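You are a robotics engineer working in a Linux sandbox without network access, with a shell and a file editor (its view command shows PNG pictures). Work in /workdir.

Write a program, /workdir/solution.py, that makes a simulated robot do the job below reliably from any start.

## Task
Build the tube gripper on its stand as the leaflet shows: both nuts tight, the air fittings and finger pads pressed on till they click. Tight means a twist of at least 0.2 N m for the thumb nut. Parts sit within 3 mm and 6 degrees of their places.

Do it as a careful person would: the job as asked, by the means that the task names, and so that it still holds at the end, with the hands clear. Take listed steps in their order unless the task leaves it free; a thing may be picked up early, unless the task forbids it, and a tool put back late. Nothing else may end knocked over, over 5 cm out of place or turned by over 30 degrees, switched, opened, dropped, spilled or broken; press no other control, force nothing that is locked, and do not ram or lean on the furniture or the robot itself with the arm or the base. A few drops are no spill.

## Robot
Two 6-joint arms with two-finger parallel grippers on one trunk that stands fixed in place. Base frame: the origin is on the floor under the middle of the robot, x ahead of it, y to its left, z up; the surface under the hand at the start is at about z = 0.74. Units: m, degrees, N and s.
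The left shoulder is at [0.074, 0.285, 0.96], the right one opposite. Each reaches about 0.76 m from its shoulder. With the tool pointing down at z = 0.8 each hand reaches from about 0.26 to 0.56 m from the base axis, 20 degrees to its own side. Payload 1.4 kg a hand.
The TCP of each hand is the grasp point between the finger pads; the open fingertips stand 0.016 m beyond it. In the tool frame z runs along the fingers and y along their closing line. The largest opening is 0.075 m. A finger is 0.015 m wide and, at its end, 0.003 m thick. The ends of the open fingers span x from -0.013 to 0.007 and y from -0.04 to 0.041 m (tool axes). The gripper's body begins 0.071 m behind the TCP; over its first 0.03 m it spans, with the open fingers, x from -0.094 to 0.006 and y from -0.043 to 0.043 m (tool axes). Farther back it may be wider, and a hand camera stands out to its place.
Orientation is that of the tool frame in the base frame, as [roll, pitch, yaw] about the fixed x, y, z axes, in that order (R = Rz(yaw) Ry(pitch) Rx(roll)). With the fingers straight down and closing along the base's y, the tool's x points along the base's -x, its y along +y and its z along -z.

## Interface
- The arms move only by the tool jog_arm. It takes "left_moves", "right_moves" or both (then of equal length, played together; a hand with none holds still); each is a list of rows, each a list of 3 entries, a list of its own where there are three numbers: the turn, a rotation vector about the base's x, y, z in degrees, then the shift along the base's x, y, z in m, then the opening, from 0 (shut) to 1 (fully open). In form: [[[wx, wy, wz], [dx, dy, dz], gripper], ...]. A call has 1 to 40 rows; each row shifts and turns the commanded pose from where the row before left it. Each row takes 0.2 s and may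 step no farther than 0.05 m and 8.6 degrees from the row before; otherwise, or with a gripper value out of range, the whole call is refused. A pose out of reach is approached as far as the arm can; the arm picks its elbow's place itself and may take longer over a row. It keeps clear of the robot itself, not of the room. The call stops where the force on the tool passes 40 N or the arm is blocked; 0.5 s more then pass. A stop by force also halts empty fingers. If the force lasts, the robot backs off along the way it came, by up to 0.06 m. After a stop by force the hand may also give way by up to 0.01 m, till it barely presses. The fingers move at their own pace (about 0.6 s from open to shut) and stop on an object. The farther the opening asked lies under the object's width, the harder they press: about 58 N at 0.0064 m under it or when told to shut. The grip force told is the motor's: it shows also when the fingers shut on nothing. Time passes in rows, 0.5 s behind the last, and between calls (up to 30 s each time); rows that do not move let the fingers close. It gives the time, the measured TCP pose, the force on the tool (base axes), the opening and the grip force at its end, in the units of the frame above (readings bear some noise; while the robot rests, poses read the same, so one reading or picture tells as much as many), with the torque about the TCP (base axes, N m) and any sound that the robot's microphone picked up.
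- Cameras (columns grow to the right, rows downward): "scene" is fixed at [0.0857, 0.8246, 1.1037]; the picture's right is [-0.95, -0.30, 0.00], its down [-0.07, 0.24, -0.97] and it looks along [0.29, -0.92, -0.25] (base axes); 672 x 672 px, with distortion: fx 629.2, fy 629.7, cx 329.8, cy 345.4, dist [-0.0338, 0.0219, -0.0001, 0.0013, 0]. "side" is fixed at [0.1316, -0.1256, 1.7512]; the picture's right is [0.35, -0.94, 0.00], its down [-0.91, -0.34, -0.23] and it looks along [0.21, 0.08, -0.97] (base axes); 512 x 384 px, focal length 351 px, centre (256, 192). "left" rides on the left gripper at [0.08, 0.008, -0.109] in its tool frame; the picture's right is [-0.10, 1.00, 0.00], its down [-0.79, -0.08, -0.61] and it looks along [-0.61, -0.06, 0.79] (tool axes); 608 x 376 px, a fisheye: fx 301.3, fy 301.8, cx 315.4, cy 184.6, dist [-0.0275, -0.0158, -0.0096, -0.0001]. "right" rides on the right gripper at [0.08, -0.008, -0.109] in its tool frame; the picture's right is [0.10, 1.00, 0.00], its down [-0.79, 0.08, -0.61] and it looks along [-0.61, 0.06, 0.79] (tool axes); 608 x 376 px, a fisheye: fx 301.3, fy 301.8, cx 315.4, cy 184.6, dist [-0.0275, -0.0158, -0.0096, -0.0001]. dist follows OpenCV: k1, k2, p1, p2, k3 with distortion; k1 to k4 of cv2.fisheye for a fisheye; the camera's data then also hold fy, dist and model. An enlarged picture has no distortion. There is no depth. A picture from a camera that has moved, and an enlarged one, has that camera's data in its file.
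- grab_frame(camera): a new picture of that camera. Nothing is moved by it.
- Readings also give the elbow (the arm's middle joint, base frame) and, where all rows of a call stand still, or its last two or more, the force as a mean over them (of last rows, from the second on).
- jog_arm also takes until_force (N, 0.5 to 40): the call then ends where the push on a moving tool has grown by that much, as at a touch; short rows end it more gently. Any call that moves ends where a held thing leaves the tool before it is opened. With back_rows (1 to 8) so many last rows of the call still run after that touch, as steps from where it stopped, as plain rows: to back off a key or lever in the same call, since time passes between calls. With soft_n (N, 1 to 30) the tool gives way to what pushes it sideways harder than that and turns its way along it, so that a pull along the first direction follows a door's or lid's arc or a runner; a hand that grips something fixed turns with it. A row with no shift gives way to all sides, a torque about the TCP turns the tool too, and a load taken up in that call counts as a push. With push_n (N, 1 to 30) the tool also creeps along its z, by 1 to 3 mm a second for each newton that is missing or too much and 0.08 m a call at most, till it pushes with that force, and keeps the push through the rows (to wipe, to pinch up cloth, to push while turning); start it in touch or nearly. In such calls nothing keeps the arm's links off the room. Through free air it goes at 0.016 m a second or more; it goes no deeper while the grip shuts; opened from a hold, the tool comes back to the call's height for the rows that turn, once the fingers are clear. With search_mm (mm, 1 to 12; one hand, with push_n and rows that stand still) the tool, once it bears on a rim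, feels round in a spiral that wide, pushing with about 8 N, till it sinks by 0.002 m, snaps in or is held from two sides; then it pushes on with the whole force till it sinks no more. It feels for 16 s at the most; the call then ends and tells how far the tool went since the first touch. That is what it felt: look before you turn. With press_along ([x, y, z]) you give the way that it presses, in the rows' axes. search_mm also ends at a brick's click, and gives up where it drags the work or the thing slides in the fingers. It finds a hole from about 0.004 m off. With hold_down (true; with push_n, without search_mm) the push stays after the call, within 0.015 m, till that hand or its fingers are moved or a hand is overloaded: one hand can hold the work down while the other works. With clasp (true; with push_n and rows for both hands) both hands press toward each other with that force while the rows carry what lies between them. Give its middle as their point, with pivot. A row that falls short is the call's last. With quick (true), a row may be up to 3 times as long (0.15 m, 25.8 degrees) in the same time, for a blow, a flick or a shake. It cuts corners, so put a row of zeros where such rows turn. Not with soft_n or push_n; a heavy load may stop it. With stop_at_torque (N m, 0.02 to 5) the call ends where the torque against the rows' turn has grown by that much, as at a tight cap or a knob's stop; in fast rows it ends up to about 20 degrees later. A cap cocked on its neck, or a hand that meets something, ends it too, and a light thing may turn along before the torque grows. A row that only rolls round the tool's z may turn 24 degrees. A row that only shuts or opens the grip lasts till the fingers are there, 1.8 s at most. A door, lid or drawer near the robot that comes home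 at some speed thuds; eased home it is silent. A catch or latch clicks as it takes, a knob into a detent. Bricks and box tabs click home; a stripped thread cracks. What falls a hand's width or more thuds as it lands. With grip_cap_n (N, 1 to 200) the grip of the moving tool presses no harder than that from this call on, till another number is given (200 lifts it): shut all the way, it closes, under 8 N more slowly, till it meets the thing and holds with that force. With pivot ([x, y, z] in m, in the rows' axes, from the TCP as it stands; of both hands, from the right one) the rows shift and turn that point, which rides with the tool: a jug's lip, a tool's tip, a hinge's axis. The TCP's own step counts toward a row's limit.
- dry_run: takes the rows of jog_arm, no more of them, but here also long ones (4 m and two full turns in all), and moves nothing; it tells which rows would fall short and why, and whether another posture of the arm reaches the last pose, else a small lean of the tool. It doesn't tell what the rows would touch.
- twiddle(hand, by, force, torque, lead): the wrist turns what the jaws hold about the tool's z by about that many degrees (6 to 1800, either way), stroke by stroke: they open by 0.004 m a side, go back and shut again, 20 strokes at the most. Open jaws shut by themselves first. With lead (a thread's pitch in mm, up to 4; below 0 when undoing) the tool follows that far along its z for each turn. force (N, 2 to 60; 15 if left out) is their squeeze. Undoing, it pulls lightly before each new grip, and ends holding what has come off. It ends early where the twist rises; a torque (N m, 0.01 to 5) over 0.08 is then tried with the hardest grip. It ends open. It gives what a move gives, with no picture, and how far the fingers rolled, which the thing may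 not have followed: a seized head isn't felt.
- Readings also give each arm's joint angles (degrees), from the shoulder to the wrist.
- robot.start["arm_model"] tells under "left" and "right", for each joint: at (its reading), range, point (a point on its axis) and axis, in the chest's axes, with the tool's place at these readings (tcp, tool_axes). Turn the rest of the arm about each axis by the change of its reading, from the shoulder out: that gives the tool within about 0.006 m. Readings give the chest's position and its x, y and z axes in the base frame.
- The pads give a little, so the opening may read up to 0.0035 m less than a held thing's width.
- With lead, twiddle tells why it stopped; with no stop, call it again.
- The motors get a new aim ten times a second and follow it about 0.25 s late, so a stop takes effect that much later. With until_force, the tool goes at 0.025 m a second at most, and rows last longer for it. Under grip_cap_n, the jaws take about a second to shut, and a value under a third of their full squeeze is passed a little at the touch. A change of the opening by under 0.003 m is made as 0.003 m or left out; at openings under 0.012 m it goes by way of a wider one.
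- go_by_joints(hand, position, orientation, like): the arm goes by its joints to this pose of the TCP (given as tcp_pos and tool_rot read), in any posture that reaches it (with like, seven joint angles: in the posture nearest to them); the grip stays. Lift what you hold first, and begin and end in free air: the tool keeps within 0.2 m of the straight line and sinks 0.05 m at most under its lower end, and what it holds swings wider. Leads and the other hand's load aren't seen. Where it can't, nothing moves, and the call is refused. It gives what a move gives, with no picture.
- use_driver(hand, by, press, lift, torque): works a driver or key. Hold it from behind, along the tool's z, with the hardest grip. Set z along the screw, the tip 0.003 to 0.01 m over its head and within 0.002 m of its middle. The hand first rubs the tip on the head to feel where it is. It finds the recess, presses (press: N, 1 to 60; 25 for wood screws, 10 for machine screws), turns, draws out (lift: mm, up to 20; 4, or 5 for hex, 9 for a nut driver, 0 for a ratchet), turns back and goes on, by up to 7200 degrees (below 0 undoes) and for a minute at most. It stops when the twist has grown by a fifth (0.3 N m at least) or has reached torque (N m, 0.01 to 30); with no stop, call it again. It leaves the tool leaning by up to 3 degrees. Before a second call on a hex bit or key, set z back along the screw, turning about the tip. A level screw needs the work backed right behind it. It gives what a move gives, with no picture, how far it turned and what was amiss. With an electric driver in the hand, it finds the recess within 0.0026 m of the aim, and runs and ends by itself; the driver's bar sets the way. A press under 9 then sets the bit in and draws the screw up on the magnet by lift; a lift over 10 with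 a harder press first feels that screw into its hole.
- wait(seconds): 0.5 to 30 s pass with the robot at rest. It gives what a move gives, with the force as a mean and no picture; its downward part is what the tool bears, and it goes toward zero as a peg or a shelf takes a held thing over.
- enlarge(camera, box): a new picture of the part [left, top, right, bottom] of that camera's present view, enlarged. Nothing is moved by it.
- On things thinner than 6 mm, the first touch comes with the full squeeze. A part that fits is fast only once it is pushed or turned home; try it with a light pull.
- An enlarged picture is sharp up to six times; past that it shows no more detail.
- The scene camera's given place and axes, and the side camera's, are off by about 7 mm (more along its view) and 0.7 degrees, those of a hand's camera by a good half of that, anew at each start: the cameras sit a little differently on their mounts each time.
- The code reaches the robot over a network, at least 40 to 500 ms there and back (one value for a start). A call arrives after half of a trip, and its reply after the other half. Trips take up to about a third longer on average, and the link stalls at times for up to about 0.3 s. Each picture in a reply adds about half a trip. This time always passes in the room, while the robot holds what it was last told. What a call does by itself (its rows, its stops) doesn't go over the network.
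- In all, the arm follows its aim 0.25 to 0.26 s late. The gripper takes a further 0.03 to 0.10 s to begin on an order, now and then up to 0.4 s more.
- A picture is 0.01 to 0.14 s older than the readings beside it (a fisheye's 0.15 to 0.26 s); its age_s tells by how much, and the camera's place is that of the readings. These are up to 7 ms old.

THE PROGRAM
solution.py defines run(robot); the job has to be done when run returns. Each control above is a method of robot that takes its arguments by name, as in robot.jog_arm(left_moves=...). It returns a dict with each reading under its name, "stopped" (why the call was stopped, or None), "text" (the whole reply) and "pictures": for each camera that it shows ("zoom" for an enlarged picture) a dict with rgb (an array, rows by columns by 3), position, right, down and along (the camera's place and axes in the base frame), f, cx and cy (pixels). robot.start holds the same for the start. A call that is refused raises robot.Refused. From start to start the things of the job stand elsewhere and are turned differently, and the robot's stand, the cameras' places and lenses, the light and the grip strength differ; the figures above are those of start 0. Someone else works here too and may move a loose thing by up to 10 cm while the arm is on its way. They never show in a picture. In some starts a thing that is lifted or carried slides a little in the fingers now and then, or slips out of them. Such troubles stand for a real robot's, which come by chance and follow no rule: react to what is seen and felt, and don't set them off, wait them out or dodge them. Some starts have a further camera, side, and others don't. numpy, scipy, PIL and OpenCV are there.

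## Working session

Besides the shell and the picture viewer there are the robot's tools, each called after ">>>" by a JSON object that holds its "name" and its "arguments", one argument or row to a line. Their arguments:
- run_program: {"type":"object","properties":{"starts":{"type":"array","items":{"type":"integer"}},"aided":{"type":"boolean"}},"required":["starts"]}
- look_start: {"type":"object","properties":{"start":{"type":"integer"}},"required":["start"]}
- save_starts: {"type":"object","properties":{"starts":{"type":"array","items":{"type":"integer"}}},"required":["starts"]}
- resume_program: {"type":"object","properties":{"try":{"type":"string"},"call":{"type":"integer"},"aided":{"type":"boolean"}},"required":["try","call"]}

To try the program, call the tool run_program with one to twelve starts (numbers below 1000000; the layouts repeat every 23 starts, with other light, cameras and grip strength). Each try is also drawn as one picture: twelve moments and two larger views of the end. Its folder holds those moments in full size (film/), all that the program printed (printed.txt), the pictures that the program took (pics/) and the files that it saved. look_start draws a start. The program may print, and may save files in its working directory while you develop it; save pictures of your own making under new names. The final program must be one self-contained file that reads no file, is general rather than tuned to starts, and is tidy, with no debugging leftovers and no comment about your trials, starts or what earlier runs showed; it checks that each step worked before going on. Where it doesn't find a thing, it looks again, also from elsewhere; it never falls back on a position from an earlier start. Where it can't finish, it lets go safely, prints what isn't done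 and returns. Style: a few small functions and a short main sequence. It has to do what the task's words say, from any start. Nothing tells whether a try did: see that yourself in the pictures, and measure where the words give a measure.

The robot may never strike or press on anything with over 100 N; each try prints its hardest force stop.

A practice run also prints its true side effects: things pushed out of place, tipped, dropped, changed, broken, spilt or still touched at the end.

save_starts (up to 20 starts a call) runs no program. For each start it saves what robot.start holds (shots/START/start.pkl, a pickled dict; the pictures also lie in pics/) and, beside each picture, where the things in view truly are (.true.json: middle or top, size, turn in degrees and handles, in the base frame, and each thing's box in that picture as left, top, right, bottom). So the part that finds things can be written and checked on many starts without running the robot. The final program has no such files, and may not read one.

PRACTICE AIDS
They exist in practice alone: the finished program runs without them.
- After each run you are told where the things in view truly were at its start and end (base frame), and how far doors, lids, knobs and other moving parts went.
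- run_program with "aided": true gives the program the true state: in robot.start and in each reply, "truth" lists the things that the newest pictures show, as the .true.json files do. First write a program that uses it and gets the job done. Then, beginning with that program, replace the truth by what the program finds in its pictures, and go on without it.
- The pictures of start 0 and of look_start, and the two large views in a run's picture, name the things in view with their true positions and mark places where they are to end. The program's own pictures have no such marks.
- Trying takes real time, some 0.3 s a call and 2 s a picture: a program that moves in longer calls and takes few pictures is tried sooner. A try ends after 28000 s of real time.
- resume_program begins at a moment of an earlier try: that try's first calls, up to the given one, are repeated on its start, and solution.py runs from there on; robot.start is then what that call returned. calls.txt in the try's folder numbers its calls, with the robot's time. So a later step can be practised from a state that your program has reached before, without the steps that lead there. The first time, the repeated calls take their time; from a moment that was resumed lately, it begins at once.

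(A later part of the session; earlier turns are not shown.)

```bash
cd /workdir; cat src/j_hand.py src/k_fit.py
```

```text
# ---------------------------------------------------------------- picking and placing

def fit_stand(bench, view, reach=9):
    """Corrects the pose of the stand, with all that is on it, from a view."""
    stand, fits = bench.one("stand"), []
    for reach, turn in ((reach, 1), (14, 1.5), (30, 4)):
        fits.append(match(view, stand, bench.without(stand), reach, spread([0.5, 0.5, turn], [1 + reach / 3, 1 + reach / 3, 2.5])))
        if fits[-1].support > 0.62:
            break
    if not plausible("stand", max(fits, key=by_merit)):
        bench.astray = True
        raise Trouble("the stand is not where it was")
    stand.T = max(fits, key=by_merit).T


def refind_stand(bench):
    stand = bench.one("stand")
    view, T = look(bench, stand.middle(), 170, 330), stand.T
    guesses = [copy.copy(stand) for _ in range(5)]
    for guess, turn in zip(guesses, range(-24, 25, 12)):
        guess.T = T @ spin(Z, turn)
    fit = max((match(view, guess, (), 35, spread(3, 20)) for guess in guesses), key=by_merit)
    stand.T = fit.T if plausible("stand", fit, 0.1) else T
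    if stand.T is T:
        spot_stand([view, *sweep(bench)], stand)
    bench.astray = False


def observe(bench, arm, thing):
    """Corrects a loose thing's pose from where the arm is. Tells whether it was seen."""
    view = arm.shoot(thing.middle(), 0.85 * thing.shape.radius + 14)
    fit = match(view, thing, bench.without(thing), 8, spread(3, 4))
    if plausible(thing.kind, fit):
        thing.T = fit.T
        seat(bench, thing, view)
    return plausible(thing.kind, fit)


def show_load(bench, arm, least):
    """A view of the load, from at least that much higher, where nothing stands between it and the camera."""
    solids, corners = planes_of(bench.without(arm.load)), arm.load.shape.corners
    poses = lifted(arm.tool(arm.goal), np.arange(least, 70, 12))
    for T in poses[leeway(arm.reach(poses)) > 0]:
        if not hidden(solids, place(T @ arm.hold, corners), (T @ arm.mount)[:3, 3], 2).any():
            if norm(T - arm.tool(arm.goal)) > 1:
                arm.glide(T)
            break
    view = arm.shoot(arm.load.middle(), arm.load.shape.radius + 8)
    if not arm.holds():
        raise Trouble(f"the {arm.load.kind} slipped out")
    return view


def feel_hold(bench, arm):
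    """Corrects how the load sits between the fingers: a little, or more if two views show it slid or turned."""
    thing, others, view = arm.load, bench.without(arm.load), show_load(bench, arm, 0)
    about_tool = gap(arm.hold, about(10 * Z, nudge(np.eye(6) / 1e3)) @ arm.hold) * 1e3
    cov = about_tool.T @ spread([0.7, 1.2, 0.7], [1.5, 0.5, 1.5]) @ about_tool
    fit = match(view, thing, others, 6, cov / (12 if arm.clarity else 1))
    for turns, lead in (([0], 0.05), (range(-30, 31, 10), 0.12)):
        if fit.support < 0.93 * (arm.clarity or 0.8) - lead + 0.05:
            poses = view.tool @ about(10 * Z, spin(Y, np.array(turns))) @ arm.hold
            other = max((match(view, Thing(thing.kind, T), others, 12, 10 * cov) for T in poses), key=by_merit)
            fit = other if other.support > fit.support + lead and plausible(thing.kind, other) else fit
    sight, shift = unit(thing.middle() - view.eye), thing.middle(fit.T) - thing.middle()
    end_on = 0.75 * ramp(abs(sight @ thing.T[:3, 2]), 0.85, 0.94)  # then the picture tells little of the distance
    hold = inv(view.tool) @ at(*-end_on * sight * (sight @ shift)) @ fit.T
    seen = fit.support > max(0.3, 0.75 * arm.clarity) and fit.colour > 0.35
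    if plausible(thing.kind, fit) and norm(np.cross(sight, shift)) > 2:
        holds, view = np.array([arm.hold, inv(view.tool) @ fit.T]), show_load(bench, arm, 12)
        old, new = (refine(view, thing.shape, T, T, cov / 12, (), (5, 3, 2)) for T in view.tool @ holds)
        seen = new.merit > old.merit or norm(thing.middle(new.T) - thing.middle(old.T)) < 1
    if seen:
        arm.hold, thing.T, arm.clarity = hold, view.tool @ hold, arm.clarity or fit.support


def above(bench, arm, T, least, *widths):
    """The pose at least that far above a tool pose from which hand and load can move off, or the highest in reach."""
    poses = lifted(T, np.arange(0, 130, 5))
    poses = poses[:max(1, np.cumprod(leeway(arm.reach(poses)) > [-9] + [0] * 25).sum())]
    fine = free(arm, bench.relief(), poses, 12, *widths) & (poses[:, 2, 3] > T[2, 3] + least - 1)
    return poses[fine.argmax() if fine.any() else -1]


def approach(bench, arm, T, least, *opening):
    """Takes the arm to above a tool pose."""
    bench.travel(arm, arm.reach(above(bench, arm, T, least, *opening)), *opening)


def rise(bench, arm, least=25):
    """Goes up till the hand can move off and, if it is empty, shut."""
    arm.glide(above(bench, arm, arm.tool(arm.goal), least, arm.width, arm.width if arm.load else 0))


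def pick(bench, thing, move):
    """Takes a thing up, if it is seen to be where the move expects it. Tells whether it was."""
    arm, expected, grip = move.arm, thing.T, move.skew @ move.grip
    approach(bench, arm, thing.T @ grip, RISE, move.opening)
    if not observe(bench, arm, thing):
        if not inspect(bench, thing, [arm]):
            bench.things.remove(thing)
            bench.phantoms.append(thing)
            raise Trouble(f"the {thing.kind} is not where it was")
        if norm(thing.middle() - thing.middle(expected)) > 8 or not alike(thing.shape, thing.T, expected):
            return False
        thing.T = at(*thing.middle() - thing.middle(expected)) @ expected
        approach(bench, arm, thing.T @ grip, RISE, move.opening)
    T = thing.T @ grip
    arm.settle(lifted(T, min(30, (arm.tool(arm.goal) - T)[2, 3] - 5)), 1.5)
    arm.settle(T, 1.2, 2, 6)
    if (arm.tool(arm.q) - T)[2, 3] > 5.5:
        raise Trouble(f"the fingers do not get down beside the {thing.kind}")
    arm.drive(0)
    if arm.width > move.width + 2:
        arm.drive(0)
    if abs(arm.width + 1 - move.width) > 3:
        release(bench, arm, move.opening)
        raise Trouble(f"the fingers missed the {thing.kind}")
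    arm.load, arm.hold, arm.clarity = thing, inv(arm.under_load()) @ thing.T @ move.skew, 0
    arm.hold[1, 3], arm.source = inv(move.grip)[1, 3], move._replace(T=thing.T @ move.skew, release=move.opening)
    rise(bench, arm, RISE)
    feel_hold(bench, arm)
    return True


def release(bench, arm, opening):
    """Lets go where the tool is, and rises."""
    arm.load = None
    arm.relax()
    arm.drive(arm.q, arm.q, opening)
    rise(bench, arm)


def put_down(bench, move):
    arm = move.arm
    approach(bench, arm, move.T @ inv(arm.hold), 25)
    feel_hold(bench, arm)
    T = move.T @ inv(arm.hold)
    arm.settle(at(z=8) @ T, 2)
    arm.glide(T, 4, -1.5 * Z)
    arm.drive(arm.command(arm.reach(at(z=(arm.tool(arm.q) - T)[2, 3]) @ T)))
    release(bench, arm, move.release)


def fetch(bench, thing, goals, height, leaning=27):
    """Gets a thing into a grip that suits one of the goals, putting it down on the way if need be."""
    bench.sought = thing
    for _ in range(6):
        move = plan(bench, thing, goals, height, leaning)
        if pick(bench, thing, move):
            if move.final:
                return move
            put_down(bench, move)
    raise Trouble(f"the {thing.kind} does not come into a suitable grip")


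def recover(bench, trouble=None):
    """After a trouble: puts back what a hand holds, gets the hands clear, and forgets a part that gave trouble."""
    doubtful = bench.sought if trouble else None
    if trouble:
        print(f"Trying again: {trouble}")
        bench.failures += 1
    for arm in bench.arms:
        arm.mishaps.append(arm.tool(arm.q))
        if arm.holds():
            with contextlib.suppress(Trouble):
                arm.glide(arm.tool(arm.q))
                rise(bench, arm, 0)
                put_down(bench, arm.source)
                doubtful = None
        if arm.load or not free(arm, bench.relief(), arm.tool(arm.q)[None], 11)[0]:
            with contextlib.suppress(Trouble):
                release(bench, arm, arm.width + 8 if arm.opening < arm.width - 3 else arm.opening)
    if doubtful in bench.things:
        bench.things.remove(doubtful)
        bench.phantoms += [doubtful] * (doubtful.kind in ("dowel", "finger"))
        bench.unknown = TALLEST if doubtful.kind == "body" else bench.unknown


# ---------------------------------------------------------------- fitting parts

# Offsets at which to feel for a hole: along the camera's line of sight, where pictures tell least, and across it.
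TAPS = ((0, 0), (0, 0), (1, 0), (-1, 0), (0, 1), (0, -1), (0, 0), (2, 0), (-2, 0), (1, 1), (-1, -1), (1, -1), (-1, 1),
        (0, 2), (0, -2), (3, 0), (-3, 0))
SHAKES = ((0, 0), (3, 0), (0, 3), (-3, 0), (0, -3))


def watch(bench, arm, step, reach=9):
    """Corrects the stand's pose from what the arm sees round a seat."""
    middle = Thing(step.kind, bench.one("stand").T @ step.seat).middle()
    fit_stand(bench, arm.shoot(middle, 45 + SHAPES[step.kind].radius), reach)


def push_home(arm, most):
    """Pushes down where the tool is, harder and harder, till something clicks."""
    clicks, start = arm.clicks, arm.tool(arm.goal)
    with contextlib.suppress(Stopped):
        for force in range(10, most + 1, 4):
            if arm.clicks == clicks and norm((arm.under_load() - start)[:2, 3]) < 5:
                arm.drive(arm.command(arm.goal, -force * Z), pace=6)
    arm.drive(arm.command(arm.goal), pace=15)


def insert(bench, step, thing):
    """Takes a part to its seat, feels for the hole, slides the part in and lets go."""
    stand, shape = bench.one("stand"), thing.shape
    ways = [np.eye(4)] + [about(shape.middle, spin(Y, 180))] * (step.kind in END_FOR_END)
    move = fetch(bench, thing, stand.T @ step.seat @ np.array(ways), step.entry + 20)
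    arm, seat, slack = move.arm, inv(stand.T) @ move.T, 0  # slack: how much higher than thought the rim was felt

    def tool(height, offset=(0, 0)):
        return stand.T @ at(*offset, height + slack) @ seat @ inv(arm.hold)

    def push(height, offset, force, pace=4):
        """Pushes the part down towards a height, and tells at which it ends."""
        with contextlib.suppress(Stopped):
            arm.glide(tool(height, offset), pace, -force * Z)
        if not arm.holds():
            raise Trouble(f"the {step.kind} slipped out")
        return (thing.middle(inv(stand.T) @ arm.under_load() @ arm.hold) - thing.middle(seat))[2] - slack

    approach(bench, arm, tool(step.entry), 15)
    watch(bench, arm, step)
    bench.touched = True
    sight = unit((inv(stand.T) @ tool(0) @ arm.mount - seat)[:3, 3])
    axes = spin(Z, heading(sight))[:2, :2] * [1.2 + 0.6 * norm(sight[:2]) ** 2, 1.2]
    for count, offset in enumerate(TAPS @ axes.T):
        if not any(TAPS[count]):
            arm.glide(tool(step.entry + 15))
            feel_hold(bench, arm)
            if not bench.relief().clears(tool(step.proud)[None], move.release, 0, -3)[0]:
                raise Trouble(f"the {step.kind} has slid too far in the fingers")
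            arm.settle(tool(step.entry + 7), 1.5, 1)
            watch(bench, arm, step, 3)
        arm.settle(tool(step.entry + (6 if any(TAPS[count]) else 3), offset), 0.8)
        height = push(step.entry - 9, offset, step.push)
        if height < step.entry - 3.5:
            break
        slack = np.clip(slack + height - step.entry, slack, 6)
    else:
        raise Trouble(f"the {step.kind} does not go in")
    for more, shake in zip((3, 4, 5, 6, 6), SHAKES):
        before, height = height, push(step.proud - 2, offset + shake, step.push + more)
        if height < step.proud + (3.5 if height > before - 1 else 1.5):
            break
    height = push(max(height, 0), offset, step.push, 12)
    if step.kind in CLICKING:
        push_home(arm, 26)
    elif push(height, offset, 0, 12) + slack > step.entry - 3.5:
        raise Trouble(f"the {step.kind} jams")
    bench.things.remove(thing)
    with counting_on(bench, thing):
        release(bench, arm, move.release)


@contextlib.contextmanager
def counting_on(bench, thing):
    """For a while, takes a thing to be there."""
    bench.things.append(thing)
    try:
        yield
    finally:
        bench.things = bench.without(thing)


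def sighted(bench, step):
    """The step's part as it is seen on its hole or post, or None."""
    stand, shape, fits = bench.one("stand"), SHAPES[step.kind], []
    for azimuth in (0, 70, -70):
        top = place(stand.T @ step.seat, Z[None] * (shape.corners[:, 2].max() - 6))[0]
        with counting_on(bench, Thing(step.kind, stand.T @ step.seat @ at(z=step.proud))):
            view = look(bench, top, 40 + shape.radius, 170 + shape.radius, azimuth, 45)
            fit_stand(bench, view)
        blockers = blockers_of(view, bench.things, top, shape.radius)
        fits += [refine(view, shape, T, T, spread(1, [0.6, 0.6, 3]), blockers, (5, 3, 2))
                 for T in stand.T @ step.seat @ at(z=np.arange(0, step.entry + 2, 2.5))]
        if plausible(step.kind, max(fits, key=by_merit)):
            return Thing(step.kind, max(fits, key=by_merit).T)
    return None


def press(bench, step, thing):
    """Presses on a push-fit part with the shut fingertips."""
    stand, relief, top = bench.one("stand"), bench.relief(), thing.shape.corners[:, 2].max()
    yaws, leans = np.mgrid[0:360:15, -40:41:10].reshape(2, -1)
    touches = inv(stand.T) @ thing.T @ at(z=top) @ downward(yaws, leans) @ at(3 * np.sign(leans), 0, -16)
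    options = []
    for arm in bench.arms:
        q = arm.reach(stand.T @ touches)
        room = elbow_room(arm, relief, stand.T @ touches, 30)
        for i in np.flatnonzero((room > 4) & relief.clears(at(z=-5) @ stand.T @ touches, 0, 6)):
            give = arm.strain(q[i], thing.middle(), -30 * Z, 0)
            if leeway(q[i] + give) > -6:
                options.append(((leans[i] / 15) ** 2 + abs(give).max() / 4 + max(0, 15 - room[i]) / 5
                                + 2 * bench.dice.random(), arm, touches[i]))
    if not options:
        raise Trouble(f"no finger gets at the {step.kind}")
    _, arm, touch = min(options, key=by_first)
    with counting_on(bench, thing):
        approach(bench, arm, stand.T @ touch, 25, 0)
        watch(bench, arm, step)
        for _ in range(4):
            arm.settle(at(z=5) @ stand.T @ touch, 0.8)
            arm.glide(stand.T @ touch, 3, -3 * Z)
            if norm((arm.under_load() - stand.T @ touch)[:2, 3]) < 1.3:
                break
        push_home(arm, 30)
        rise(bench, arm, 30)


def strokes(bench, step):
    """The arm and the run of grips, in the stand's frame, that turn a nut farthest at one go."""
    stand, relief, options = bench.one("stand"), bench.relief(), []
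    for arm, lean in itertools.product(bench.arms, range(-60, 61, 10)):
        grips = step.seat @ at(z=13.5) @ downward(-np.arange(0, 720, 3), lean) @ at(z=-8)
        fine = elbow_room(arm, relief, stand.T @ grips, 25) > 3
        fine[fine] = relief.clears(stand.T @ grips[fine], 35, 4, 1)
        runs = [list(run) for usable, run in itertools.groupby(range(len(grips)), fine.__getitem__) if usable]
        options += [(len(run) / (1 + (lean / 35) ** 2) * (1 + 0.2 * bench.failures * bench.dice.random()), arm, grips[run])
                    for run in runs if len(run) > 4]
    if not options:
        raise Trouble("no hand gets at the nut")
    return max(options, key=by_first)[1:]


def screw(bench, step):
    """Turns a nut down, stroke by stroke, till the fingers slip on it against a firm twist. Tells whether they did."""
    stand = bench.one("stand")
    arm, grips = strokes(bench, step)
    approach(bench, arm, stand.T @ grips[0], 30, 35)
    watch(bench, arm, step)
    arm.settle(at(z=20) @ stand.T @ grips[0], 1.5)
    arm.settle(stand.T @ grips[0], 1)
    path = arm.reach(stand.T @ grips[np.linspace(0, len(grips) - 1, 1 + (len(grips) + 3) // 5).round().astype(int)])
    twists, stiff, firm, stroke = [0.1] * 3, 0, 0, path[:1]
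    for _ in range(9 * 120 // (len(grips) - 1) + 12):
        back, stroke = [arm.command(q) for q in stroke[::-1]], path[:2] if stiff else path
        try:
            turn = [arm.command(q, -2 * Z) for q in stroke]
            reply = arm.drive(arm.command(arm.q), 35, *back, 35, 16 if stiff else 20, *turn, quick=not stiff)
            twists.append(reply[arm.side + "_wrist_torque"][2])
            twist = twists[-1] - min(np.median(twists), 0.12)
            stiff, firm = (stiff + 1, firm + (twist > max(0.22, 0.36 - 0.02 * stiff))) if twist > 0.1 else (0, 0)
        except Stopped:
            stiff += 1
        if firm > 1 and stiff > 2:
            break
    release(bench, arm, 35)
    return firm > 1


def retrieve(bench):
    """Looks for the part that was last taken in hand, if it has gone astray."""
    last, bench.sought = bench.sought, None
    if last and last not in bench.things:
        survey(bench, last.kind, last.middle() * [1, 1, 0] + BOARD * Z)


def loose(bench, kind):
    """A loose part of a kind; it is looked for if none is known."""
    retrieve(bench)
    if not bench.all(kind):
        survey(bench, kind)
    return bench.all(kind)[bench.failures % len(bench.all(kind))]


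def install(bench, step):
    """Does one step of the leaflet, and goes on trying till the part is seen to sit right and is fast."""
    seen, height, fast, clicks, bench.failures = None, 0, False, sum(arm.clicks for arm in bench.arms), 0
    for arm in bench.arms:
        arm.mishaps = []
    for _ in range(14):
        try:
            if bench.astray:
                refind_stand(bench)
            if bench.touched:
                seen, bench.touched = sighted(bench, step), False
                height = seen and (inv(bench.one("stand").T @ step.seat) @ seen.T)[2, 3]
            clicked = step.kind in CLICKING and sum(arm.clicks for arm in bench.arms) > clicks
            if seen and height < 2.5 + 1.5 * clicked and (fast or clicked or not step.proud):
                bench.done, bench.sought = bench.done + 1, None
                bench.one("stand").shape = built(bench.done)
                return
            bench.touched = bool(seen)
            if not seen:
                insert(bench, step, loose(bench, step.kind))
            elif height > step.proud + 4.5 or not step.proud:
                with counting_on(bench, seen):
                    insert(bench, step, seen)
            elif step.kind == "nut":
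                fast = screw(bench, step)
            else:
                press(bench, step, seen)
                fast = height < 2.5
        except Trouble as trouble:
            recover(bench, trouble)
    raise Trouble(f"the {step.kind} could not be fitted")
```

```bash
cd /workdir; cat src/l_haul.py src/m_main.py; cat dev/devlog.py; cat dev/mock.py
```

```text
# ---------------------------------------------------------------- bringing the stand within reach

def awkwardness(bench, T):
    """For poses of the stand: how far its seats lie beyond the reach of a hand that points down."""
    seats = place(T, np.array([step.seat[:3, 3] for step in STEPS]))
    far = np.min([norm((seats - arm.base)[..., :2], axis=-1) for arm in bench.arms], 0)
    return (((far - 475).clip(0) / 25) ** 2).mean(-1) + (far.max(-1) - 475).clip(0) / 25


def trail(T, side, bearing, lengths):
    """The stand's poses as one stud is pulled along a bearing; the other end follows like a trailer."""
    skew = np.radians(heading(side * T[:3, 0]) - bearing)
    skew = np.degrees(2 * np.arctan(np.tan(skew / 2) * np.exp(-lengths / 142)))
    return (at(*(T @ at(62 * side))[:2, 3], BOARD + 31) @ spin(Z, bearing) @ at(lengths)
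            @ spin(Z, skew + 90 - 90 * side) @ at(-62 * side))


def in_the_way(bench, poses):
    swept = [planes for T in poses for planes in SHAPES["stand"].planes_at(T)[:1]]
    return [thing for thing in bench.things if thing.kind in HOLDS
            and outside(swept, place(thing.T, thing.shape.edges[::5, :3]) * [1, 1, 0] + (BOARD + 10) * Z).min() < 16]


def plan_haul(bench):
    """The best pull: its cost, the stud, the bearing and the stand's poses on the way."""
    stand, fixed = bench.one("stand"), Relief(bench.all("board") + bench.all("neighbours"))
    rim, lengths, options = SHAPES["stand"].edges[:, :3], np.arange(0, 201, 10), []
    rim = rim[rim[:, 2] < -27][::3]
    for side, bearing in itertools.product(BOTH, range(100, 261, 10)):
        poses = trail(stand.T, side, bearing, lengths)
        stud, skew = (stand.T @ at(62 * side))[:3, 3], angle(side * stand.T[:3, 0], spin(Z, bearing)[:3, 0])
        if skew > 150 or all(norm(stud - arm.base) > 700 or abs((heading(arm.base - stud) - bearing + 180) % 360 - 180) > 40
                             for arm in bench.arms):
            continue
        clear = [fixed.height(place(T, rim), min(12, 2 * i)).max() < BOARD + 1 for i, T in enumerate(poses)]
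        rear, front = (fixed.height(place(poses, rect(10, 100, 0, x * side, -10))).min(1) >= BOARD - 1 for x in (-80, 90))
        costs = awkwardness(bench, poses) + lengths / 300 + max(0, skew - 125) / 50
        for i in np.flatnonzero(np.cumprod(rear & np.r_[True, clear[1:]]) * front * (lengths >= 40))[::2]:
            options.append((costs[i] + 0.25 * len(in_the_way(bench, poses[:i + 1])), side, bearing, poses[:i + 1]))
    return min(options, key=by_first, default=(np.inf, 0, 0, ()))


def haul_grip(bench, side, bearing, poses):
    """The arm and the grip on a stud with which a pull strains the soft joints least."""
    relief, way, options = bench.relief(), spin(Z, bearing)[:3, 0], []
    studs = place(np.array([bench.one("stand").T, poses[-1]]), np.array([[62 * side, 0, 25]]))[:, 0]
    forces = [22 * unit(0.5 * way + T[:3, 0] * (way @ T[:3, 0])) + 17 * Z for T in poses[[0, -1]]]
    for arm, yaw, lean in itertools.product(bench.arms, range(-90, 91, 15), range(20, 71, 10)):
        T = at(*studs.T) @ downward(yaw, lean) @ at(z=-6)
        q = arm.reach(np.array([*T, at(z=35) @ T[0]]))
        if leeway(q).min() > 6 and relief.clears(T[:1], 22, 4)[0]:
            give = np.array([arm.strain(*each, 0) for each in zip(q, studs, forces)])
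            if leeway(q[:2] + give).min() > 0:
                options.append((norm(give / [8, 5, 8, 12, 12, 12]), arm, T[0]))
    if not options:
        raise Trouble("no hand gets at the stand")
    return min(options, key=by_first)[1:]


def haul(bench, side, bearing, poses):
    """Pulls the stand by a stud, taking some weight off that end, just hard enough to keep it sliding."""
    stand, way, length = bench.one("stand"), spin(Z, bearing)[:3, 0], 10 * (len(poses) - 1)
    arm, T = haul_grip(bench, side, bearing, poses)
    grip = inv(stand.T) @ T
    approach(bench, arm, T, 35, 22)
    fit_stand(bench, arm.shoot(stand.middle(), 100))
    T = stand.T @ grip
    arm.settle(at(z=18) @ T, 1.5)
    arm.settle(T, 1, 2)
    arm.drive(0)
    pull, moved, steps = 13 * way, np.zeros(3), []
    while moved @ way < length - 6 and arm.width > 3 and (len(steps) < 16 or sum(steps[-16:]) > 8):
        with contextlib.suppress(Stopped):
            arm.drive(arm.command(arm.reach(at(*way * (moved @ way + 12)) @ T), pull + (5 + 0.58 * norm(pull)) * Z), pace=12)
        steps.append((arm.under_load() - T)[:3, 3] @ way - moved @ way)
        moved = (arm.under_load() - T)[:3, 3] * [1, 1, 0]
        pull = pull + way * np.clip(8 - steps[-1], -8, 5) * 0.35 + 0.12 * (way * (moved @ way) - moved)
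        pull *= min(1, 24 / norm(pull))
    stand.T = trail(stand.T, side, heading(moved), norm(moved))
    with contextlib.suppress(Stopped):
        arm.drive(arm.command(arm.reach(at(*moved) @ T)), pace=12)
    release(bench, arm, 22)


def set_aside(bench, thing, poses):
    """Puts a thing down clear of the stand's way."""
    relief = Relief(bench.without(thing) + [Thing("stand", T) for T in poses[::2]])
    places = resting_places(bench, relief, thing)
    if not len(places):
        raise Trouble(f"there is no room for the {thing.kind}")
    put_down(bench, fetch(bench, thing, places, RISE, 50))


def bring_near(bench):
    """Slides the stand, with its way cleared first, till the hands can work on it from above."""
    for _ in range(8):
        try:
            if bench.astray:
                refind_stand(bench)
            retrieve(bench)
            now = awkwardness(bench, bench.one("stand").T)
            cost, side, bearing, poses = plan_haul(bench) if now > 2.5 else (np.inf, 0, 0, ())
            if cost > now:
                return
            for thing in in_the_way(bench, poses):
                set_aside(bench, thing, poses)
            bench.sought, bench.astray = None, True
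            haul(bench, side, bearing, poses)
        except Trouble as trouble:
            recover(bench, trouble)


# ---------------------------------------------------------------- the job

def stow(bench):
    """Lets go safely and takes both hands out of the way."""
    recover(bench)
    for arm in bench.arms:
        with contextlib.suppress(Trouble):
            bench.swing(arm, arm.rest)


def run(robot):
    bench = Bench(robot)
    try:
        calibrate(bench)
        survey(bench, "body", thorough=True)
        bring_near(bench)
        for step in STEPS:
            install(bench, step)
        print("The gripper is built.")
    except (Trouble, robot.Refused) as trouble:
        print(f"Stopped: {trouble}. Not fitted: " + ", ".join(step.kind for step in STEPS[bench.done:]))
    stow(bench)

# ======== DEV
import pickle,time,os,sys,traceback,zlib
np.set_printoptions(suppress=True,precision=2,linewidth=190)
class Log:
    def __init__(s,robot): s.r=robot; s.start=robot.start; s.n=0; s.t=0; s.Refused=robot.Refused; s.f=open('log.pkl','wb'); s.note('start',{},robot.start)
    def note(s,n,k,r):
        s.t=r.get('time',s.t); s.last=r
        pickle.dump((n,k,{a:b for a,b in r.items() if a!='pictures'}),s.f); s.f.flush()
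    def __getattr__(s,n):
        if n.startswith('__'): raise AttributeError(n)
        def f(**k):
            r=getattr(s.r,n)(**k); s.n+=1; s.note(n,k,r)
            for l in r.get('text','').split('\n'):
                if n not in('enlarge','grab_frame') and l and not l.startswith(('time','left_','right_','left joints','right joints','chest','truth','stops so')): P('   >',l[:200])
            return r
        return f
R=None; BASE=0; BENCH=[None]; NV=[0]; LAST=[None]; LASTFIT=[]
LOGF=open('log.txt','w')
def P(*a): _print(f'[{R.n+BASE} {R.t:.0f}s c{time.process_time():.0f}]',*a,flush=True,file=LOGF)
_print=print
def print(*a):
    P('!!',*a)
    if not str(a[0]).startswith('Trying'): _print(*a)
def check(b,name):
    os.makedirs('ck',exist_ok=True); pickle.dump(state(b),open(f'ck/{R.n+BASE}.pkl','wb')); P('CHECK',name,R.n+BASE)
def wrap(name,owner=None):
    def deco(h):
        g=getattr(owner,name) if owner else globals()[name]
        f=lambda *a,**k:h(g,*a,**k)
        setattr(owner,name,f) if owner else globals().__setitem__(name,f)
    return deco
@wrap('shoot',Arm)
def _(g,self,point,radius):
    v=g(self,point,radius); NV[0]+=1; v.id=NV[0]; os.makedirs('v',exist_ok=True); p=R.last['pictures']['zoom']; LAST[0]=v
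    cv2.imwrite(f'v/{v.id}.png',p['rgb'][:,:,::-1],[16,1]); pickle.dump(dict(pic={k:x for k,x in p.items() if k!='rgb'},side=self.side,q=self.q,width=self.width,n=R.n,point=point,radius=radius,state=state(BENCH[0])),open(f'v/{v.id}.pkl','wb')); return v
def snap(view,things,name,others=()):
    im=np.uint8(view.rgb.clip(0,255)).copy()
    for t,col in zip(things,[(0,255,0),(255,0,255),(0,255,255)]*9):
        for x,y in outline(view,t.shape,t.T,planes_of(o for o in list(things)+list(others) if o is not t))[1].round().astype(int): im[y,x]=col
    os.makedirs('s',exist_ok=True); cv2.imwrite(f's/{view.id:03d}_{name.replace(" ","")}.jpg',im[:,:,::-1],[1,88])
@wrap('match')
def _(g,view,*a):
    f=g(view,*a); LASTFIT[:]=[view,f]; return f
@wrap('inspect')
def _(g,b,t,*a):
    p=t.middle(); ok=g(b,t,*a); f=match(LAST[0],t,b.without(t),2,spread(2,1)); snap(LAST[0],[t],t.kind+('' if ok else '_NO'))
    P('inspect',t.kind,ok,'v',LAST[0].id,t.middle().round(1),'moved',norm(t.middle()-p).round(1),'tilt',angle(t.T[:3,2],Z).round(),'sup %.2f col %.2f credit %.2f'%(f.support,f.colour,credit(LAST[0],t.kind,f,b.without(t)))); return ok
def fitlog(name,t,T0,T1,others):
    v,f=LASTFIT; u=Thing(t.kind,f.T); u.shape=t.shape; snap(v,[u],name+'_'+t.kind,others)
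    P('  ',name,t.kind,'v',v.id,'sup %.2f col %.2f'%(f.support,f.colour),'turn',gap(T0,T1)[:3].round(1),'shift',(t.middle(T1)-t.middle(T0)).round(1))
@wrap('observe')
def _(g,b,arm,t):
    T0=t.T
    try: return g(b,arm,t)
    finally: fitlog('obs',t,T0,t.T,b.without(t))
@wrap('feel_hold')
def _(g,b,arm):
    T0=arm.hold; g(b,arm); fitlog('hold',arm.load,T0,arm.hold,b.without(arm.load))
@wrap('fit_stand')
def _(g,b,*a):
    t=b.one('stand'); T0=t.T
    try: return g(b,*a)
    finally: fitlog('fit',t,T0,t.T,b.without(t))
@wrap('plan')
def _(g,b,t,*a,**k):
    m=g(b,t,*a,**k); P('plan',t.kind,t.middle().round(),m.arm.side,'skew',gap(np.eye(4),m.skew)[:3].round(),'w',m.width,'open',m.opening,m.release,'tilt',angle((t.T@m.grip)[:3,2],-Z).round(),angle((m.T@m.grip)[:3,2],-Z).round(),'q',m.arm.reach(t.T@m.grip).round(),m.arm.reach(m.T@m.grip).round(),'final' if m.final else ('stage',m.T[:3,3].round(),angle(m.T[:3,2],Z).round())); return m
def lag(a): return (joints(a.base,a.told)-a.q).round(1)
@wrap('anchor',Arm)
def _(g,a):
    e=lag(a); g(a); P('   anchor before',e,'after',lag(a))
@wrap('glide',Arm)
def _(g,a,T,pace=20,force=(0,0,0)):
    try: return g(a,T,pace,force)
    finally:
        if norm(force): P('    push',np.array(force).round(1),'left',(a.under_load()-T)[:3,3].round(1),'F',R.last[a.side+'_ft_force'],'w %.1f'%a.width)
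@wrap('sighted')
def _(g,b,step):
    t=g(b,step)
    if t: snap(LAST[0],[t],'seen_'+t.kind,b.things)
    P('sighted',step.kind,t and gap(b.one('stand').T@step.seat,t.T).round(1)); return t
for _n in('insert','press','screw','recover','survey','haul','set_aside','refind_stand','put_down','pick'):
    @wrap(_n)
    def _(g,b,*a,_n=_n,**k):
        P('-',_n,*[x for x in a if isinstance(x,(int,list,tuple)) and not isinstance(x,(Step,Move))]); return g(b,*a,**k)
class DevStop(BaseException): pass
@wrap('recover')
def _(g,b,*a):
    g(b,*a)
    if a and b.failures>=DEVCFG.get('fails',4): raise DevStop('too many failures')
@wrap('look')
def _(g,*a,**k):
    if R.t>DEVCFG.get('tmax',2600) or NV[0]>DEVCFG.get('vmax',300): raise DevStop('too long')
    return g(*a,**k)
@wrap('push_home')
def _(g,a,m):
    T=a.under_load(); g(a,m); P('    push_home moved',(a.under_load()-T)[:3,3].round(1))
@wrap('plan_haul')
def _(g,b):
    r=g(b); P('plan_haul now %.1f'%awkwardness(b,b.one('stand').T),'cost %.1f'%r[0],r[1:3],10*len(r[3])-10,[t.kind for t in in_the_way(b,r[3])] if len(r[3]) else ''); return r
def standlog(b): S=b.one('stand').T; P('stand',S[:3,3].round(1),'yaw %.1f tilt %.1f awk %.1f'%(heading(S[:3,0]),angle(S[:3,2],Z),awkwardness(b,S)),[a.offset.round(1).tolist() for a in b.arms])
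@wrap('install')
def _(g,b,step):
    check(b,f'step {b.done} {step.kind}'); t=R.t; g(b,step); P('DONE',step.kind,'failures',b.failures,'%.0fs'%(R.t-t))
@wrap('bring_near')
def _(g,b):
    standlog(b); check(b,'surveyed'); g(b); standlog(b)
_run=run
def run(robot):
    global R,BASE,Bench,calibrate,survey,bring_near,STEPS
    R=Log(robot); cfg=DEVCFG
    if cfg.get('resume'): R.start=pickle.load(open('/workdir/shots/0/start.pkl','rb'))
    b=Bench(R); BENCH[0]=b
    try:
        stage=cfg.get('stage',0)
        if cfg.get('resume'):
            BASE=int(cfg['resume'].split('/')[-1][:-4]); restore(b,pickle.load(open(cfg['resume'],'rb')))
        if stage<1: calibrate(b); standlog(b); check(b,'calibrated')
        if stage<2: survey(b,"body",thorough=True)
        if stage<3: bring_near(b)
        for step in STEPS[b.done:cfg.get('until',99)]: install(b,step)
        print('The gripper is built.' if b.done==len(STEPS) else f'dev end at {b.done}')
    except (Trouble,robot.Refused) as e:
        P(traceback.format_exc()[-900:]); print(f'Stopped: {e}. Done {b.done}')
    except DevStop as e:
        print(f'DevStop {e}. Done {b.done}'); return
    except Exception:
        P(traceback.format_exc()); print('CRASH',traceback.format_exc()[-300:]); return
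    stow(b); P('END')
# planner-level test on true layouts: python dev/mock.py 0 1 2 ...
exec(open('/workdir/dev/cmp.py').read().split("if __name__=='__main__':\n  for d")[0])
import traceback
class Mock:
    Refused=type('Refused',(Exception,),{})
    def __init__(s,n):
        s.start=FR(n).start; s.T={k:pose(Rotation.from_euler('xyz',s.start[k+'_tool_rot'],degrees=True).as_rotvec(degrees=True),1000*np.array(s.start[k+'_tcp_pos'])) for k in('left','right')}; s.w={'left':.075,'right':.075}; s.t=0; s.b=None; s.k=0
    def reply(s,heard=None):
        r=dict(stopped=None,heard=heard,text='')
        for k,T in s.T.items(): r.update({k+'_tool_rot':Rotation.from_matrix(T[:3,:3]).as_euler('xyz',degrees=True),k+'_tcp_pos':T[:3,3]/1000,k+'_width':s.w[k],k+'_wrist_torque':[0,0,.1 if s.k%40<30 else .6]})
        return r
    def wait(s,seconds): s.t+=seconds+.3; return s.reply()
    def jog_arm(s,quick=False,**k):
        (n,rows),=k.items(); a=n[:-6]; assert 1<=len(rows)<=40
        for w,d,o in rows:
            assert norm(w)<=8.6*(1+2*quick) and norm(d)<=.05*(1+2*quick) and 0<=o<=1,(w,d,o)
            t=s.T[a]; s.T[a]=pose(np.array(w,float),t[:3,3]+1000*np.array(d))@at(*-t[:3,3])@t
        s.w[a]=max(o*.075,s.hold.get(a,0)); s.t+=.8+.2*len(rows); s.k+=round(o*75)in (16,20); return s.reply()
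def build(n):
    r=Mock(n); b=Bench(r); r.hold={}; b.unknown=TABLE
    for t in things(n):
        c=np.array(t['centre'])*1000
        if 'board' in t['name'] and 'kit' in t['name']: T=at(*c[:2],BOARD)@spin(Z,t['yaw']); b.things+=[Thing('board',T),Thing('neighbours',T)]
    if not b.all('board'):
        ss=[t for t in truth(n) if t[0]=='sensor' and t[2]<3 and abs(t[1][2]-772)<2]; s=min(ss,key=lambda t:t[1][1])
        T=at(*s[1][:2],BOARD)@spin(Z,s[3])@at(-180,-35); b.things+=[Thing('board',T),Thing('neighbours',T)]
    for k,c,tilt,yaw in sorted(truth(n),key=lambda t:t[0]!='stand'):
        if k=='stand': b.things.append(Thing(k,at(*c[:2],781)@spin(Z,yaw)@at(0,10.2,0))); continue
        sh=SHAPES[k]; opts=[spin(Z,yaw)@spin(ax,tilt*sg)@at(*-sh.middle) for ax in((X,) if k in('body',) else (Y,X)) for sg in(1,-1)]
        rel=Relief(b.all('board')); T=min((at(*c)@o for o in opts),key=lambda T:abs(rel.headroom(T[None],sh.edges[:,:3],-4)[0]))
        b.things.append(Thing(k,T))
    for a in b.arms: b.swing(a,a.rest)
    return r,b
OUT=[]
def shoot(self,p,r): self.robot.t+=1.3
Arm.shoot=shoot
fit_stand=lambda *a:None; observe=lambda *a:True; refind_stand=lambda b:setattr(b,'astray',False)
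def feel_hold(b,arm): pass
_pick,_plan,_release,_ph,_strokes=pick,plan,release,push_home,strokes
def pick(b,t,m):
    _d=m.arm.drive
    def d(*c,**k):
        if len(c)==1 and np.ndim(c[0])==0 and c[0]==0: m.arm.robot.hold[m.arm.side]=(m.width-1)/1000
        return _d(*c,**k)
    m.arm.drive=d
    try: return _pick(b,t,m)
    finally: del m.arm.drive
def release(b,a,o):
    a.robot.hold[a.side]=0; t=a.load
    if t: a.read(a.robot.reply()); 
    if t and getattr(a,'target',None) is not None: t.T=a.target
    a.target=None; _release(b,a,o)
_pd=put_down
def put_down(b,m): m.arm.target=m.T; _pd(b,m)
def plan(b,t,*a,**k):
    m=_plan(b,t,*a,**k); OUT.append('%s%.0f/%.0f%s'%(m.arm.side[0],angle((t.T@m.grip)[:3,2],-Z),angle((m.T@m.grip)[:3,2],-Z),('' if m.final else '>')+('~' if abs(m.skew-np.eye(4)).max()>1e-6 else ''))); return m
def push_home(a,m): a.clicks+=1
def strokes(b,s):
    a,g=_strokes(b,s); OUT.append('[%s%d° lean%.0f]'%(a.side[0],3*len(g)-3,angle(g[0][:3,2],-Z))); return a,g
def sighted(b,step):
    top=place(b.one('stand').T@step.seat,Z[None]*(SHAPES[step.kind].corners[:,2].max()-6))[0]; look(b,top,50,170+SHAPES[step.kind].radius,0,45)
    return Thing(step.kind,b.one('stand').T@step.seat) if len(b.all(step.kind))<b.wanted(step.kind) else None
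def survey(*a,**k): raise Trouble('survey')
def haul(b,side,bearing,poses):
    a,T=haul_grip(b,side,bearing,poses); approach(b,a,T,35,22); b.one('stand').T=poses[-1]; OUT.append('HAUL%s(%d,%d)'%(a.side[0],bearing,10*len(poses)-10)); a.glide(at(z=40)@a.tool(a.goal))
def print(*a): OUT.append('<'+str(a[0]).replace('Trying again: ','')+'>')
import builtins
if __name__=='__main__':
  for n in map(int,sys.argv[1:]):
    OUT.clear(); t0=time.time()
    try:
        r,b=build(n); OUT.append('awk%.1f'%awkwardness(b,b.one('stand').T)); bring_near(b); OUT.append('awk%.1f'%awkwardness(b,b.one('stand').T))
        for step in STEPS:
            OUT.append('|'+step.kind[:3]); install(b,step)
        stow(b)
    except Trouble as e: OUT.append('FAIL '+str(e))
    except Exception: OUT.append(traceback.format_exc()[-700:])
    o=[x for i,x in enumerate(OUT) if x[0]!='<' or x not in OUT[max(0,i-3):i]]
    builtins.print(n,'%.0fs cpu%.0f'%(r.t,time.time()-t0),' '.join(o)[:900],flush=True)
```

```bash
cd /workdir; cat dev/h.py | head -40; ls runs | tail -14; awk -F'[][ ]' '{n=$2+0} (n>=0)' runs/037_start25/log.txt | grep -n -i "pad" | cut -c1-200 | head -40; cat dev/dw3.py | head -50
```

```text
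exec(open('/workdir/dev/p1.py').read().split("if __name__")[0])
sys.path.insert(0,'/workdir/dev'); from lay import things; import glob,re
NAME={'gripper stand':'stand','dowel pin':'dowel','spacer plate':'spacer','gripper body':'body','thumb nut':'nut','jaw sensor':'sensor','red air fitting':'red fitting','blue air fitting':'blue fitting','gripper finger':'finger','finger pad':'pad'}
def truth(s): return [(NAME[t['name']],np.array(t['centre'])*1000,t['tilt'],t['yaw']) for t in things(s%23) if t['name'] in NAME]
def lastck(run): return max(glob.glob(f'/workdir/runs/{run}/ck/*.pkl'),key=lambda f:int(f.split('/')[-1][:-4]))
036_start9
037_start1
037_start11
037_start15
037_start17
037_start19
037_start23
037_start25
037_start35
037_start37
037_start4
037_start5
037_start6
038_start37
8:[123 235s c72] inspect pad True v 38 [522.9  76.8 760.8] moved 4.3 tilt 90.0 sup 0.63 col 0.98 credit 0.23
9:[130 252s c75] inspect pad True v 40 [496.1 -92.6 752.9] moved 8.2 tilt 177.0 sup 0.96 col 0.84 credit 0.54
248:[814 1525s c173] CHECK step 12 pad 814
250:[814 1525s c175] plan pad [523.  77. 761.] left skew [-0.  0. -0.] w 20 open 31.0 36.0 tilt 15.0 15.0 q [-25.  62.  59.  45.   6.   7.] [-47.  42.  96.  37.  18.  69.] ('stage', array([339.,   3.,
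252:[817 1533s c175]    obs pad v 144 sup 0.68 col 0.99 turn [ 0.  -2.9  0.1] shift [ 0.6 -1.3 -0.3]
253:[825 1541s c176]    hold pad v 145 sup 0.29 col 0.96 turn [-0.6 -2.2  0.6] shift [-2.  -0.2  2.3]
255:[828 1547s c176]    hold pad v 146 sup 0.63 col 0.97 turn [-0.1 -0.1  0.1] shift [-0.  0. -0.]
257:[834 1554s c179] plan pad [333.  -4. 760.] right skew [-0. -0. -0.] w 20 open 36.0 36.0 tilt 45.0 45.0 q [ 44.  28. 138. -32. -12. -12.] [ 15.  46. 119.  -0. -43. 110.] ('stage', array([395., -52.
259:[838 1567s c179]    obs pad v 147 sup 0.80 col 0.86 turn [ 0.6 -1.3  0.6] shift [ 1.6  4.1 -0.2]
260:[847 1577s c179]    hold pad v 148 sup 0.80 col 0.66 turn [-0.2  0.5 -0.5] shift [-1.2  0.1 -0.7]
262:[850 1584s c179]    hold pad v 149 sup 0.85 col 0.86 turn [ 0.1 -0.1  0. ] shift [-0.  -0.   0.1]
268:[858 1595s c180]    hold pad v 150 sup 0.80 col 0.68 turn [-0. -0. -0.] shift [-0.1  0.1 -0. ]
271:[865 1604s c181] plan pad [496. -93. 753.] right skew [ 0. -0.  0.] w 20 open 31.0 36.0 tilt 14.0 15.0 q [ 35.  76.  37.  72.  13. -57.] [ 42.  46.  94.  43. -14.  71.] ('stage', array([285.,  17.
273:[868 1610s c182]    obs pad v 151 sup 0.99 col 0.92 turn [-4.8  6.3 -0.4] shift [ 0.6 -2.6  0.8]
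277:[880 1631s c188] inspect pad True v 155 [496.1 -92.4 752.6] moved 0.8 tilt 179.0 sup 0.69 col 0.88 credit 0.14
279:[880 1631s c190] plan pad [333.  -2. 762.] right skew [-0. -3. -4.] w 20 open 38.0 36.0 tilt 59.0 30.0 q [ 43.  36. 147. -62. -14.  -9.] [ 32.  61.  73.  60. -26.  57.] ('stage', array([334.,  -6.
281:[883 1643s c190]    obs pad v 156 sup 0.77 col 0.86 turn [-1.2  0.5  0.6] shift [-0.9  0.4 -0.9]
282:[892 1653s c191]    hold pad v 157 sup 0.85 col 0.76 turn [ 0.1 -0.4  0.7] shift [1.5 0.1 0.7]
284:[895 1659s c191]    hold pad v 158 sup 0.88 col 0.90 turn [ 0.  -0.1  0. ] shift [ 0.1 -0.  -0. ]
286:[900 1665s c192] plan pad [333.  -5. 766.] left skew [ 0. -0. -0.] w 20 open 36.0 36.0 tilt 0.0 0.0 q [-45.  51.  79.  50.   3. -20.] [ -3.  11. 106.  63.   3. -10.] final
288:[904 1675s c192]    obs pad v 159 sup 0.81 col 0.92 turn [ 0.8 -1.2  0.3] shift [ 2.9 -1.3 -3.3]
289:[914 1686s c192]    hold pad v 160 sup 0.79 col 0.95 turn [-0.7  2.4  0.4] shift [-0.8 -0.   0.6]
291:[920 1694s c193]    hold pad v 162 sup 0.76 col 0.93 turn [-0.   0.1  0. ] shift [ 0. -0.  0.]
294:[931 1705s c194]    hold pad v 164 sup 0.76 col 0.95 turn [0. 0. 0.] shift [ 0. -0. -0.]
301:[959 1735s c195]    hold pad v 166 sup 0.75 col 0.92 turn [ 0.  -0.   0.1] shift [ 0.   0.  -0.1]
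315:[1006 1788s c196] !! Trying again: the pad does not go in
317:[1011 1794s c196]    hold pad v 168 sup 0.80 col 0.93 turn [ 0.1 -0.1  0.1] shift [-0.  0.  0.]
322:[1029 1820s c199] sighted pad None
324:[1029 1820s c201] plan pad [496. -92. 753.] right skew [ 5.  0. -0.] w 20 open 32.5 36.0 tilt 1.0 0.0 q [ 30.  66.  53.  60.  -1. -62.] [ 61.  42.  96.  40.   0. -90.] ('stage', array([297.,  29.,
326:[1033 1833s c201]    obs pad v 172 sup 0.00 col 0.00 turn [-0. -0.  0.] shift [0. 0. 0.]
327:[1036 1838s c202] inspect pad True v 173 [498.1 -93.2 750.5] moved 2.9 tilt 179.0 sup 0.84 col 0.95 credit 0.34
328:[1047 1853s c202]    hold pad v 174 sup 0.75 col 0.87 turn [ 0.2  1.  -0.7] shift [-1.3 -0.3 -1.7]
330:[1050 1857s c202]    hold pad v 176 sup 0.72 col 0.85 turn [ 0.1 -0.  -0.1] shift [-0.  -0.   0.1]
332:[1055 1863s c204] plan pad [298.  28. 761.] right skew [ 0. -0.  0.] w 16 open 32.0 32.0 tilt 45.0 45.0 q [ 53.  28. 138. -32.  -5.  -6.] [ 16.  46. 119.  -1. -43. 110.] ('stage', array([395., -62
334:[1058 1870s c204]    obs pad v 177 sup 0.90 col 0.97 turn [-0.6  0.3  0.2] shift [1.  0.3 1.3]
335:[1067 1880s c204]    hold pad v 178 sup 0.76 col 0.84 turn [-0.1 -0.2 -0. ] shift [-1.7  0.1  1. ]
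337:[1070 1888s c204]    hold pad v 179 sup 0.87 col 0.86 turn [ 0.9 -0.   0. ] shift [ 0.4 -0.  -1. ]
343:[1078 1900s c205]    hold pad v 180 sup 0.87 col 0.86 turn [ 0.3  0.1 -0. ] shift [-0.  -0.  -0.1]
346:[1083 1906s c205] plan pad [335.  -5. 763.] left skew [ 0.  0. -0.] w 16 open 32.0 32.0 tilt 16.0 15.0 q [-46.  42.  95.  39.  19.  69.] [ -4.   0. 116.  62.  18.  79.] final
348:[1087 1918s c205]    obs pad v 181 sup 0.79 col 0.92 turn [ 0.5  0.3 -1. ] shift [-0.2 -0.8 -0.4]
exec(open('/workdir/dev/h.py').read())
from multiprocessing import Pool
def disc(view,t):
    top=place(t.T,np.array([[0,0,0],[0,0,32.]])); top=top[top[:,2].argmax()]
    u=ring(2,0,corners=16)@facing(view.eye-top)[:3,:3].T
    pts=top+np.array([0.7,1.8,5.5,7])[:,None,None]*np.array([ring(2,0,corners=16)]*2+[u]*2)
    red,blue,light=tones(view.sample(view.pixels(pts)),view.arm.board_colour)
    return blue[:2].mean(),blue[:2].mean()-np.median(blue[2:]),light[:2].mean()-np.median(light[2:]),light[:2].std(),red[:2].mean()
def one(run):
    s=int(run.split('start')[1]); txt=open(f'/workdir/runs/{run}/log.txt').read()
    ids=[int(x) for x in re.findall(r'inspect (?:dowel|finger) \w+ v (\d+)',txt)]
    first=min(int(x) for x in re.findall(r'inspect [a-z ]+ \w+ v (\d+)',txt))
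    _,b=loadview(run,max([int(x) for x in re.findall(r'inspect finger True v (\d+)',txt)[:2]])+1); b.things=[t for t in b.things if t.kind!='dowel']
    V=[]
    for i in range(18,first):
        v,b0=loadview(run,i,b)
        if 'board' in [t.kind for t in loadview(run,i)[1].things] and v.f/330<3: V.append(v)
    V=V[:8]; tr=truth(s); st=[t for t in tr if t[0]=='stand'][0]; M=b.one('stand').T@inv(at(*st[1][:2],781)@spin(Z,st[3])@at(0,10.2,0))
    P=[(place(M,t[1][None])[0],t[2]) for t in tr if t[0]=='dowel']
    cues=[(cue,view,pixel,view.points(pixel[None],BOARD+10)[0]) for view in V for cue,pixel in seeds(view,'dowel',b.things)]
    cues=sorted((c for c in cues if on_table(b,c[3])),key=lambda c:-c[0]); rows=[]
    for rank,(cue,view,pixel,point) in enumerate(cues[:100]):
        for f in identify(view,'dowel',pixel,np.mean(floors(b,point)[:2]),blockers_of(view,b.things,point,40))[:3]:
            t=Thing('dowel',f.T); up=abs(f.T[2,2])>0.9
            k=[j for j,(p,tilt) in enumerate(P) if norm((t.middle()-p)[:2])<(14 if up else 16) and up==(tilt<20 or tilt>160)]
            rows.append(dict(run=run,v=view.id,rank=rank,mid=t.middle(),up=up,true=k[0] if k else -1,sup=f.support,conf=confusion(view,t,b.things),sheen=sheen(view,t),credit=credit(view,'dowel',f,b.things),disc=disc(view,t)))
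    return run,P,len(V),rows
if __name__=='__main__':
    runs=[d.split('/')[-1] for d in glob.glob('/workdir/runs/03[67]_start*')]
    with Pool(2) as p: R=p.map(one,runs)
    pickle.dump(R,open('/tmp/dw3.pkl','wb'))
```

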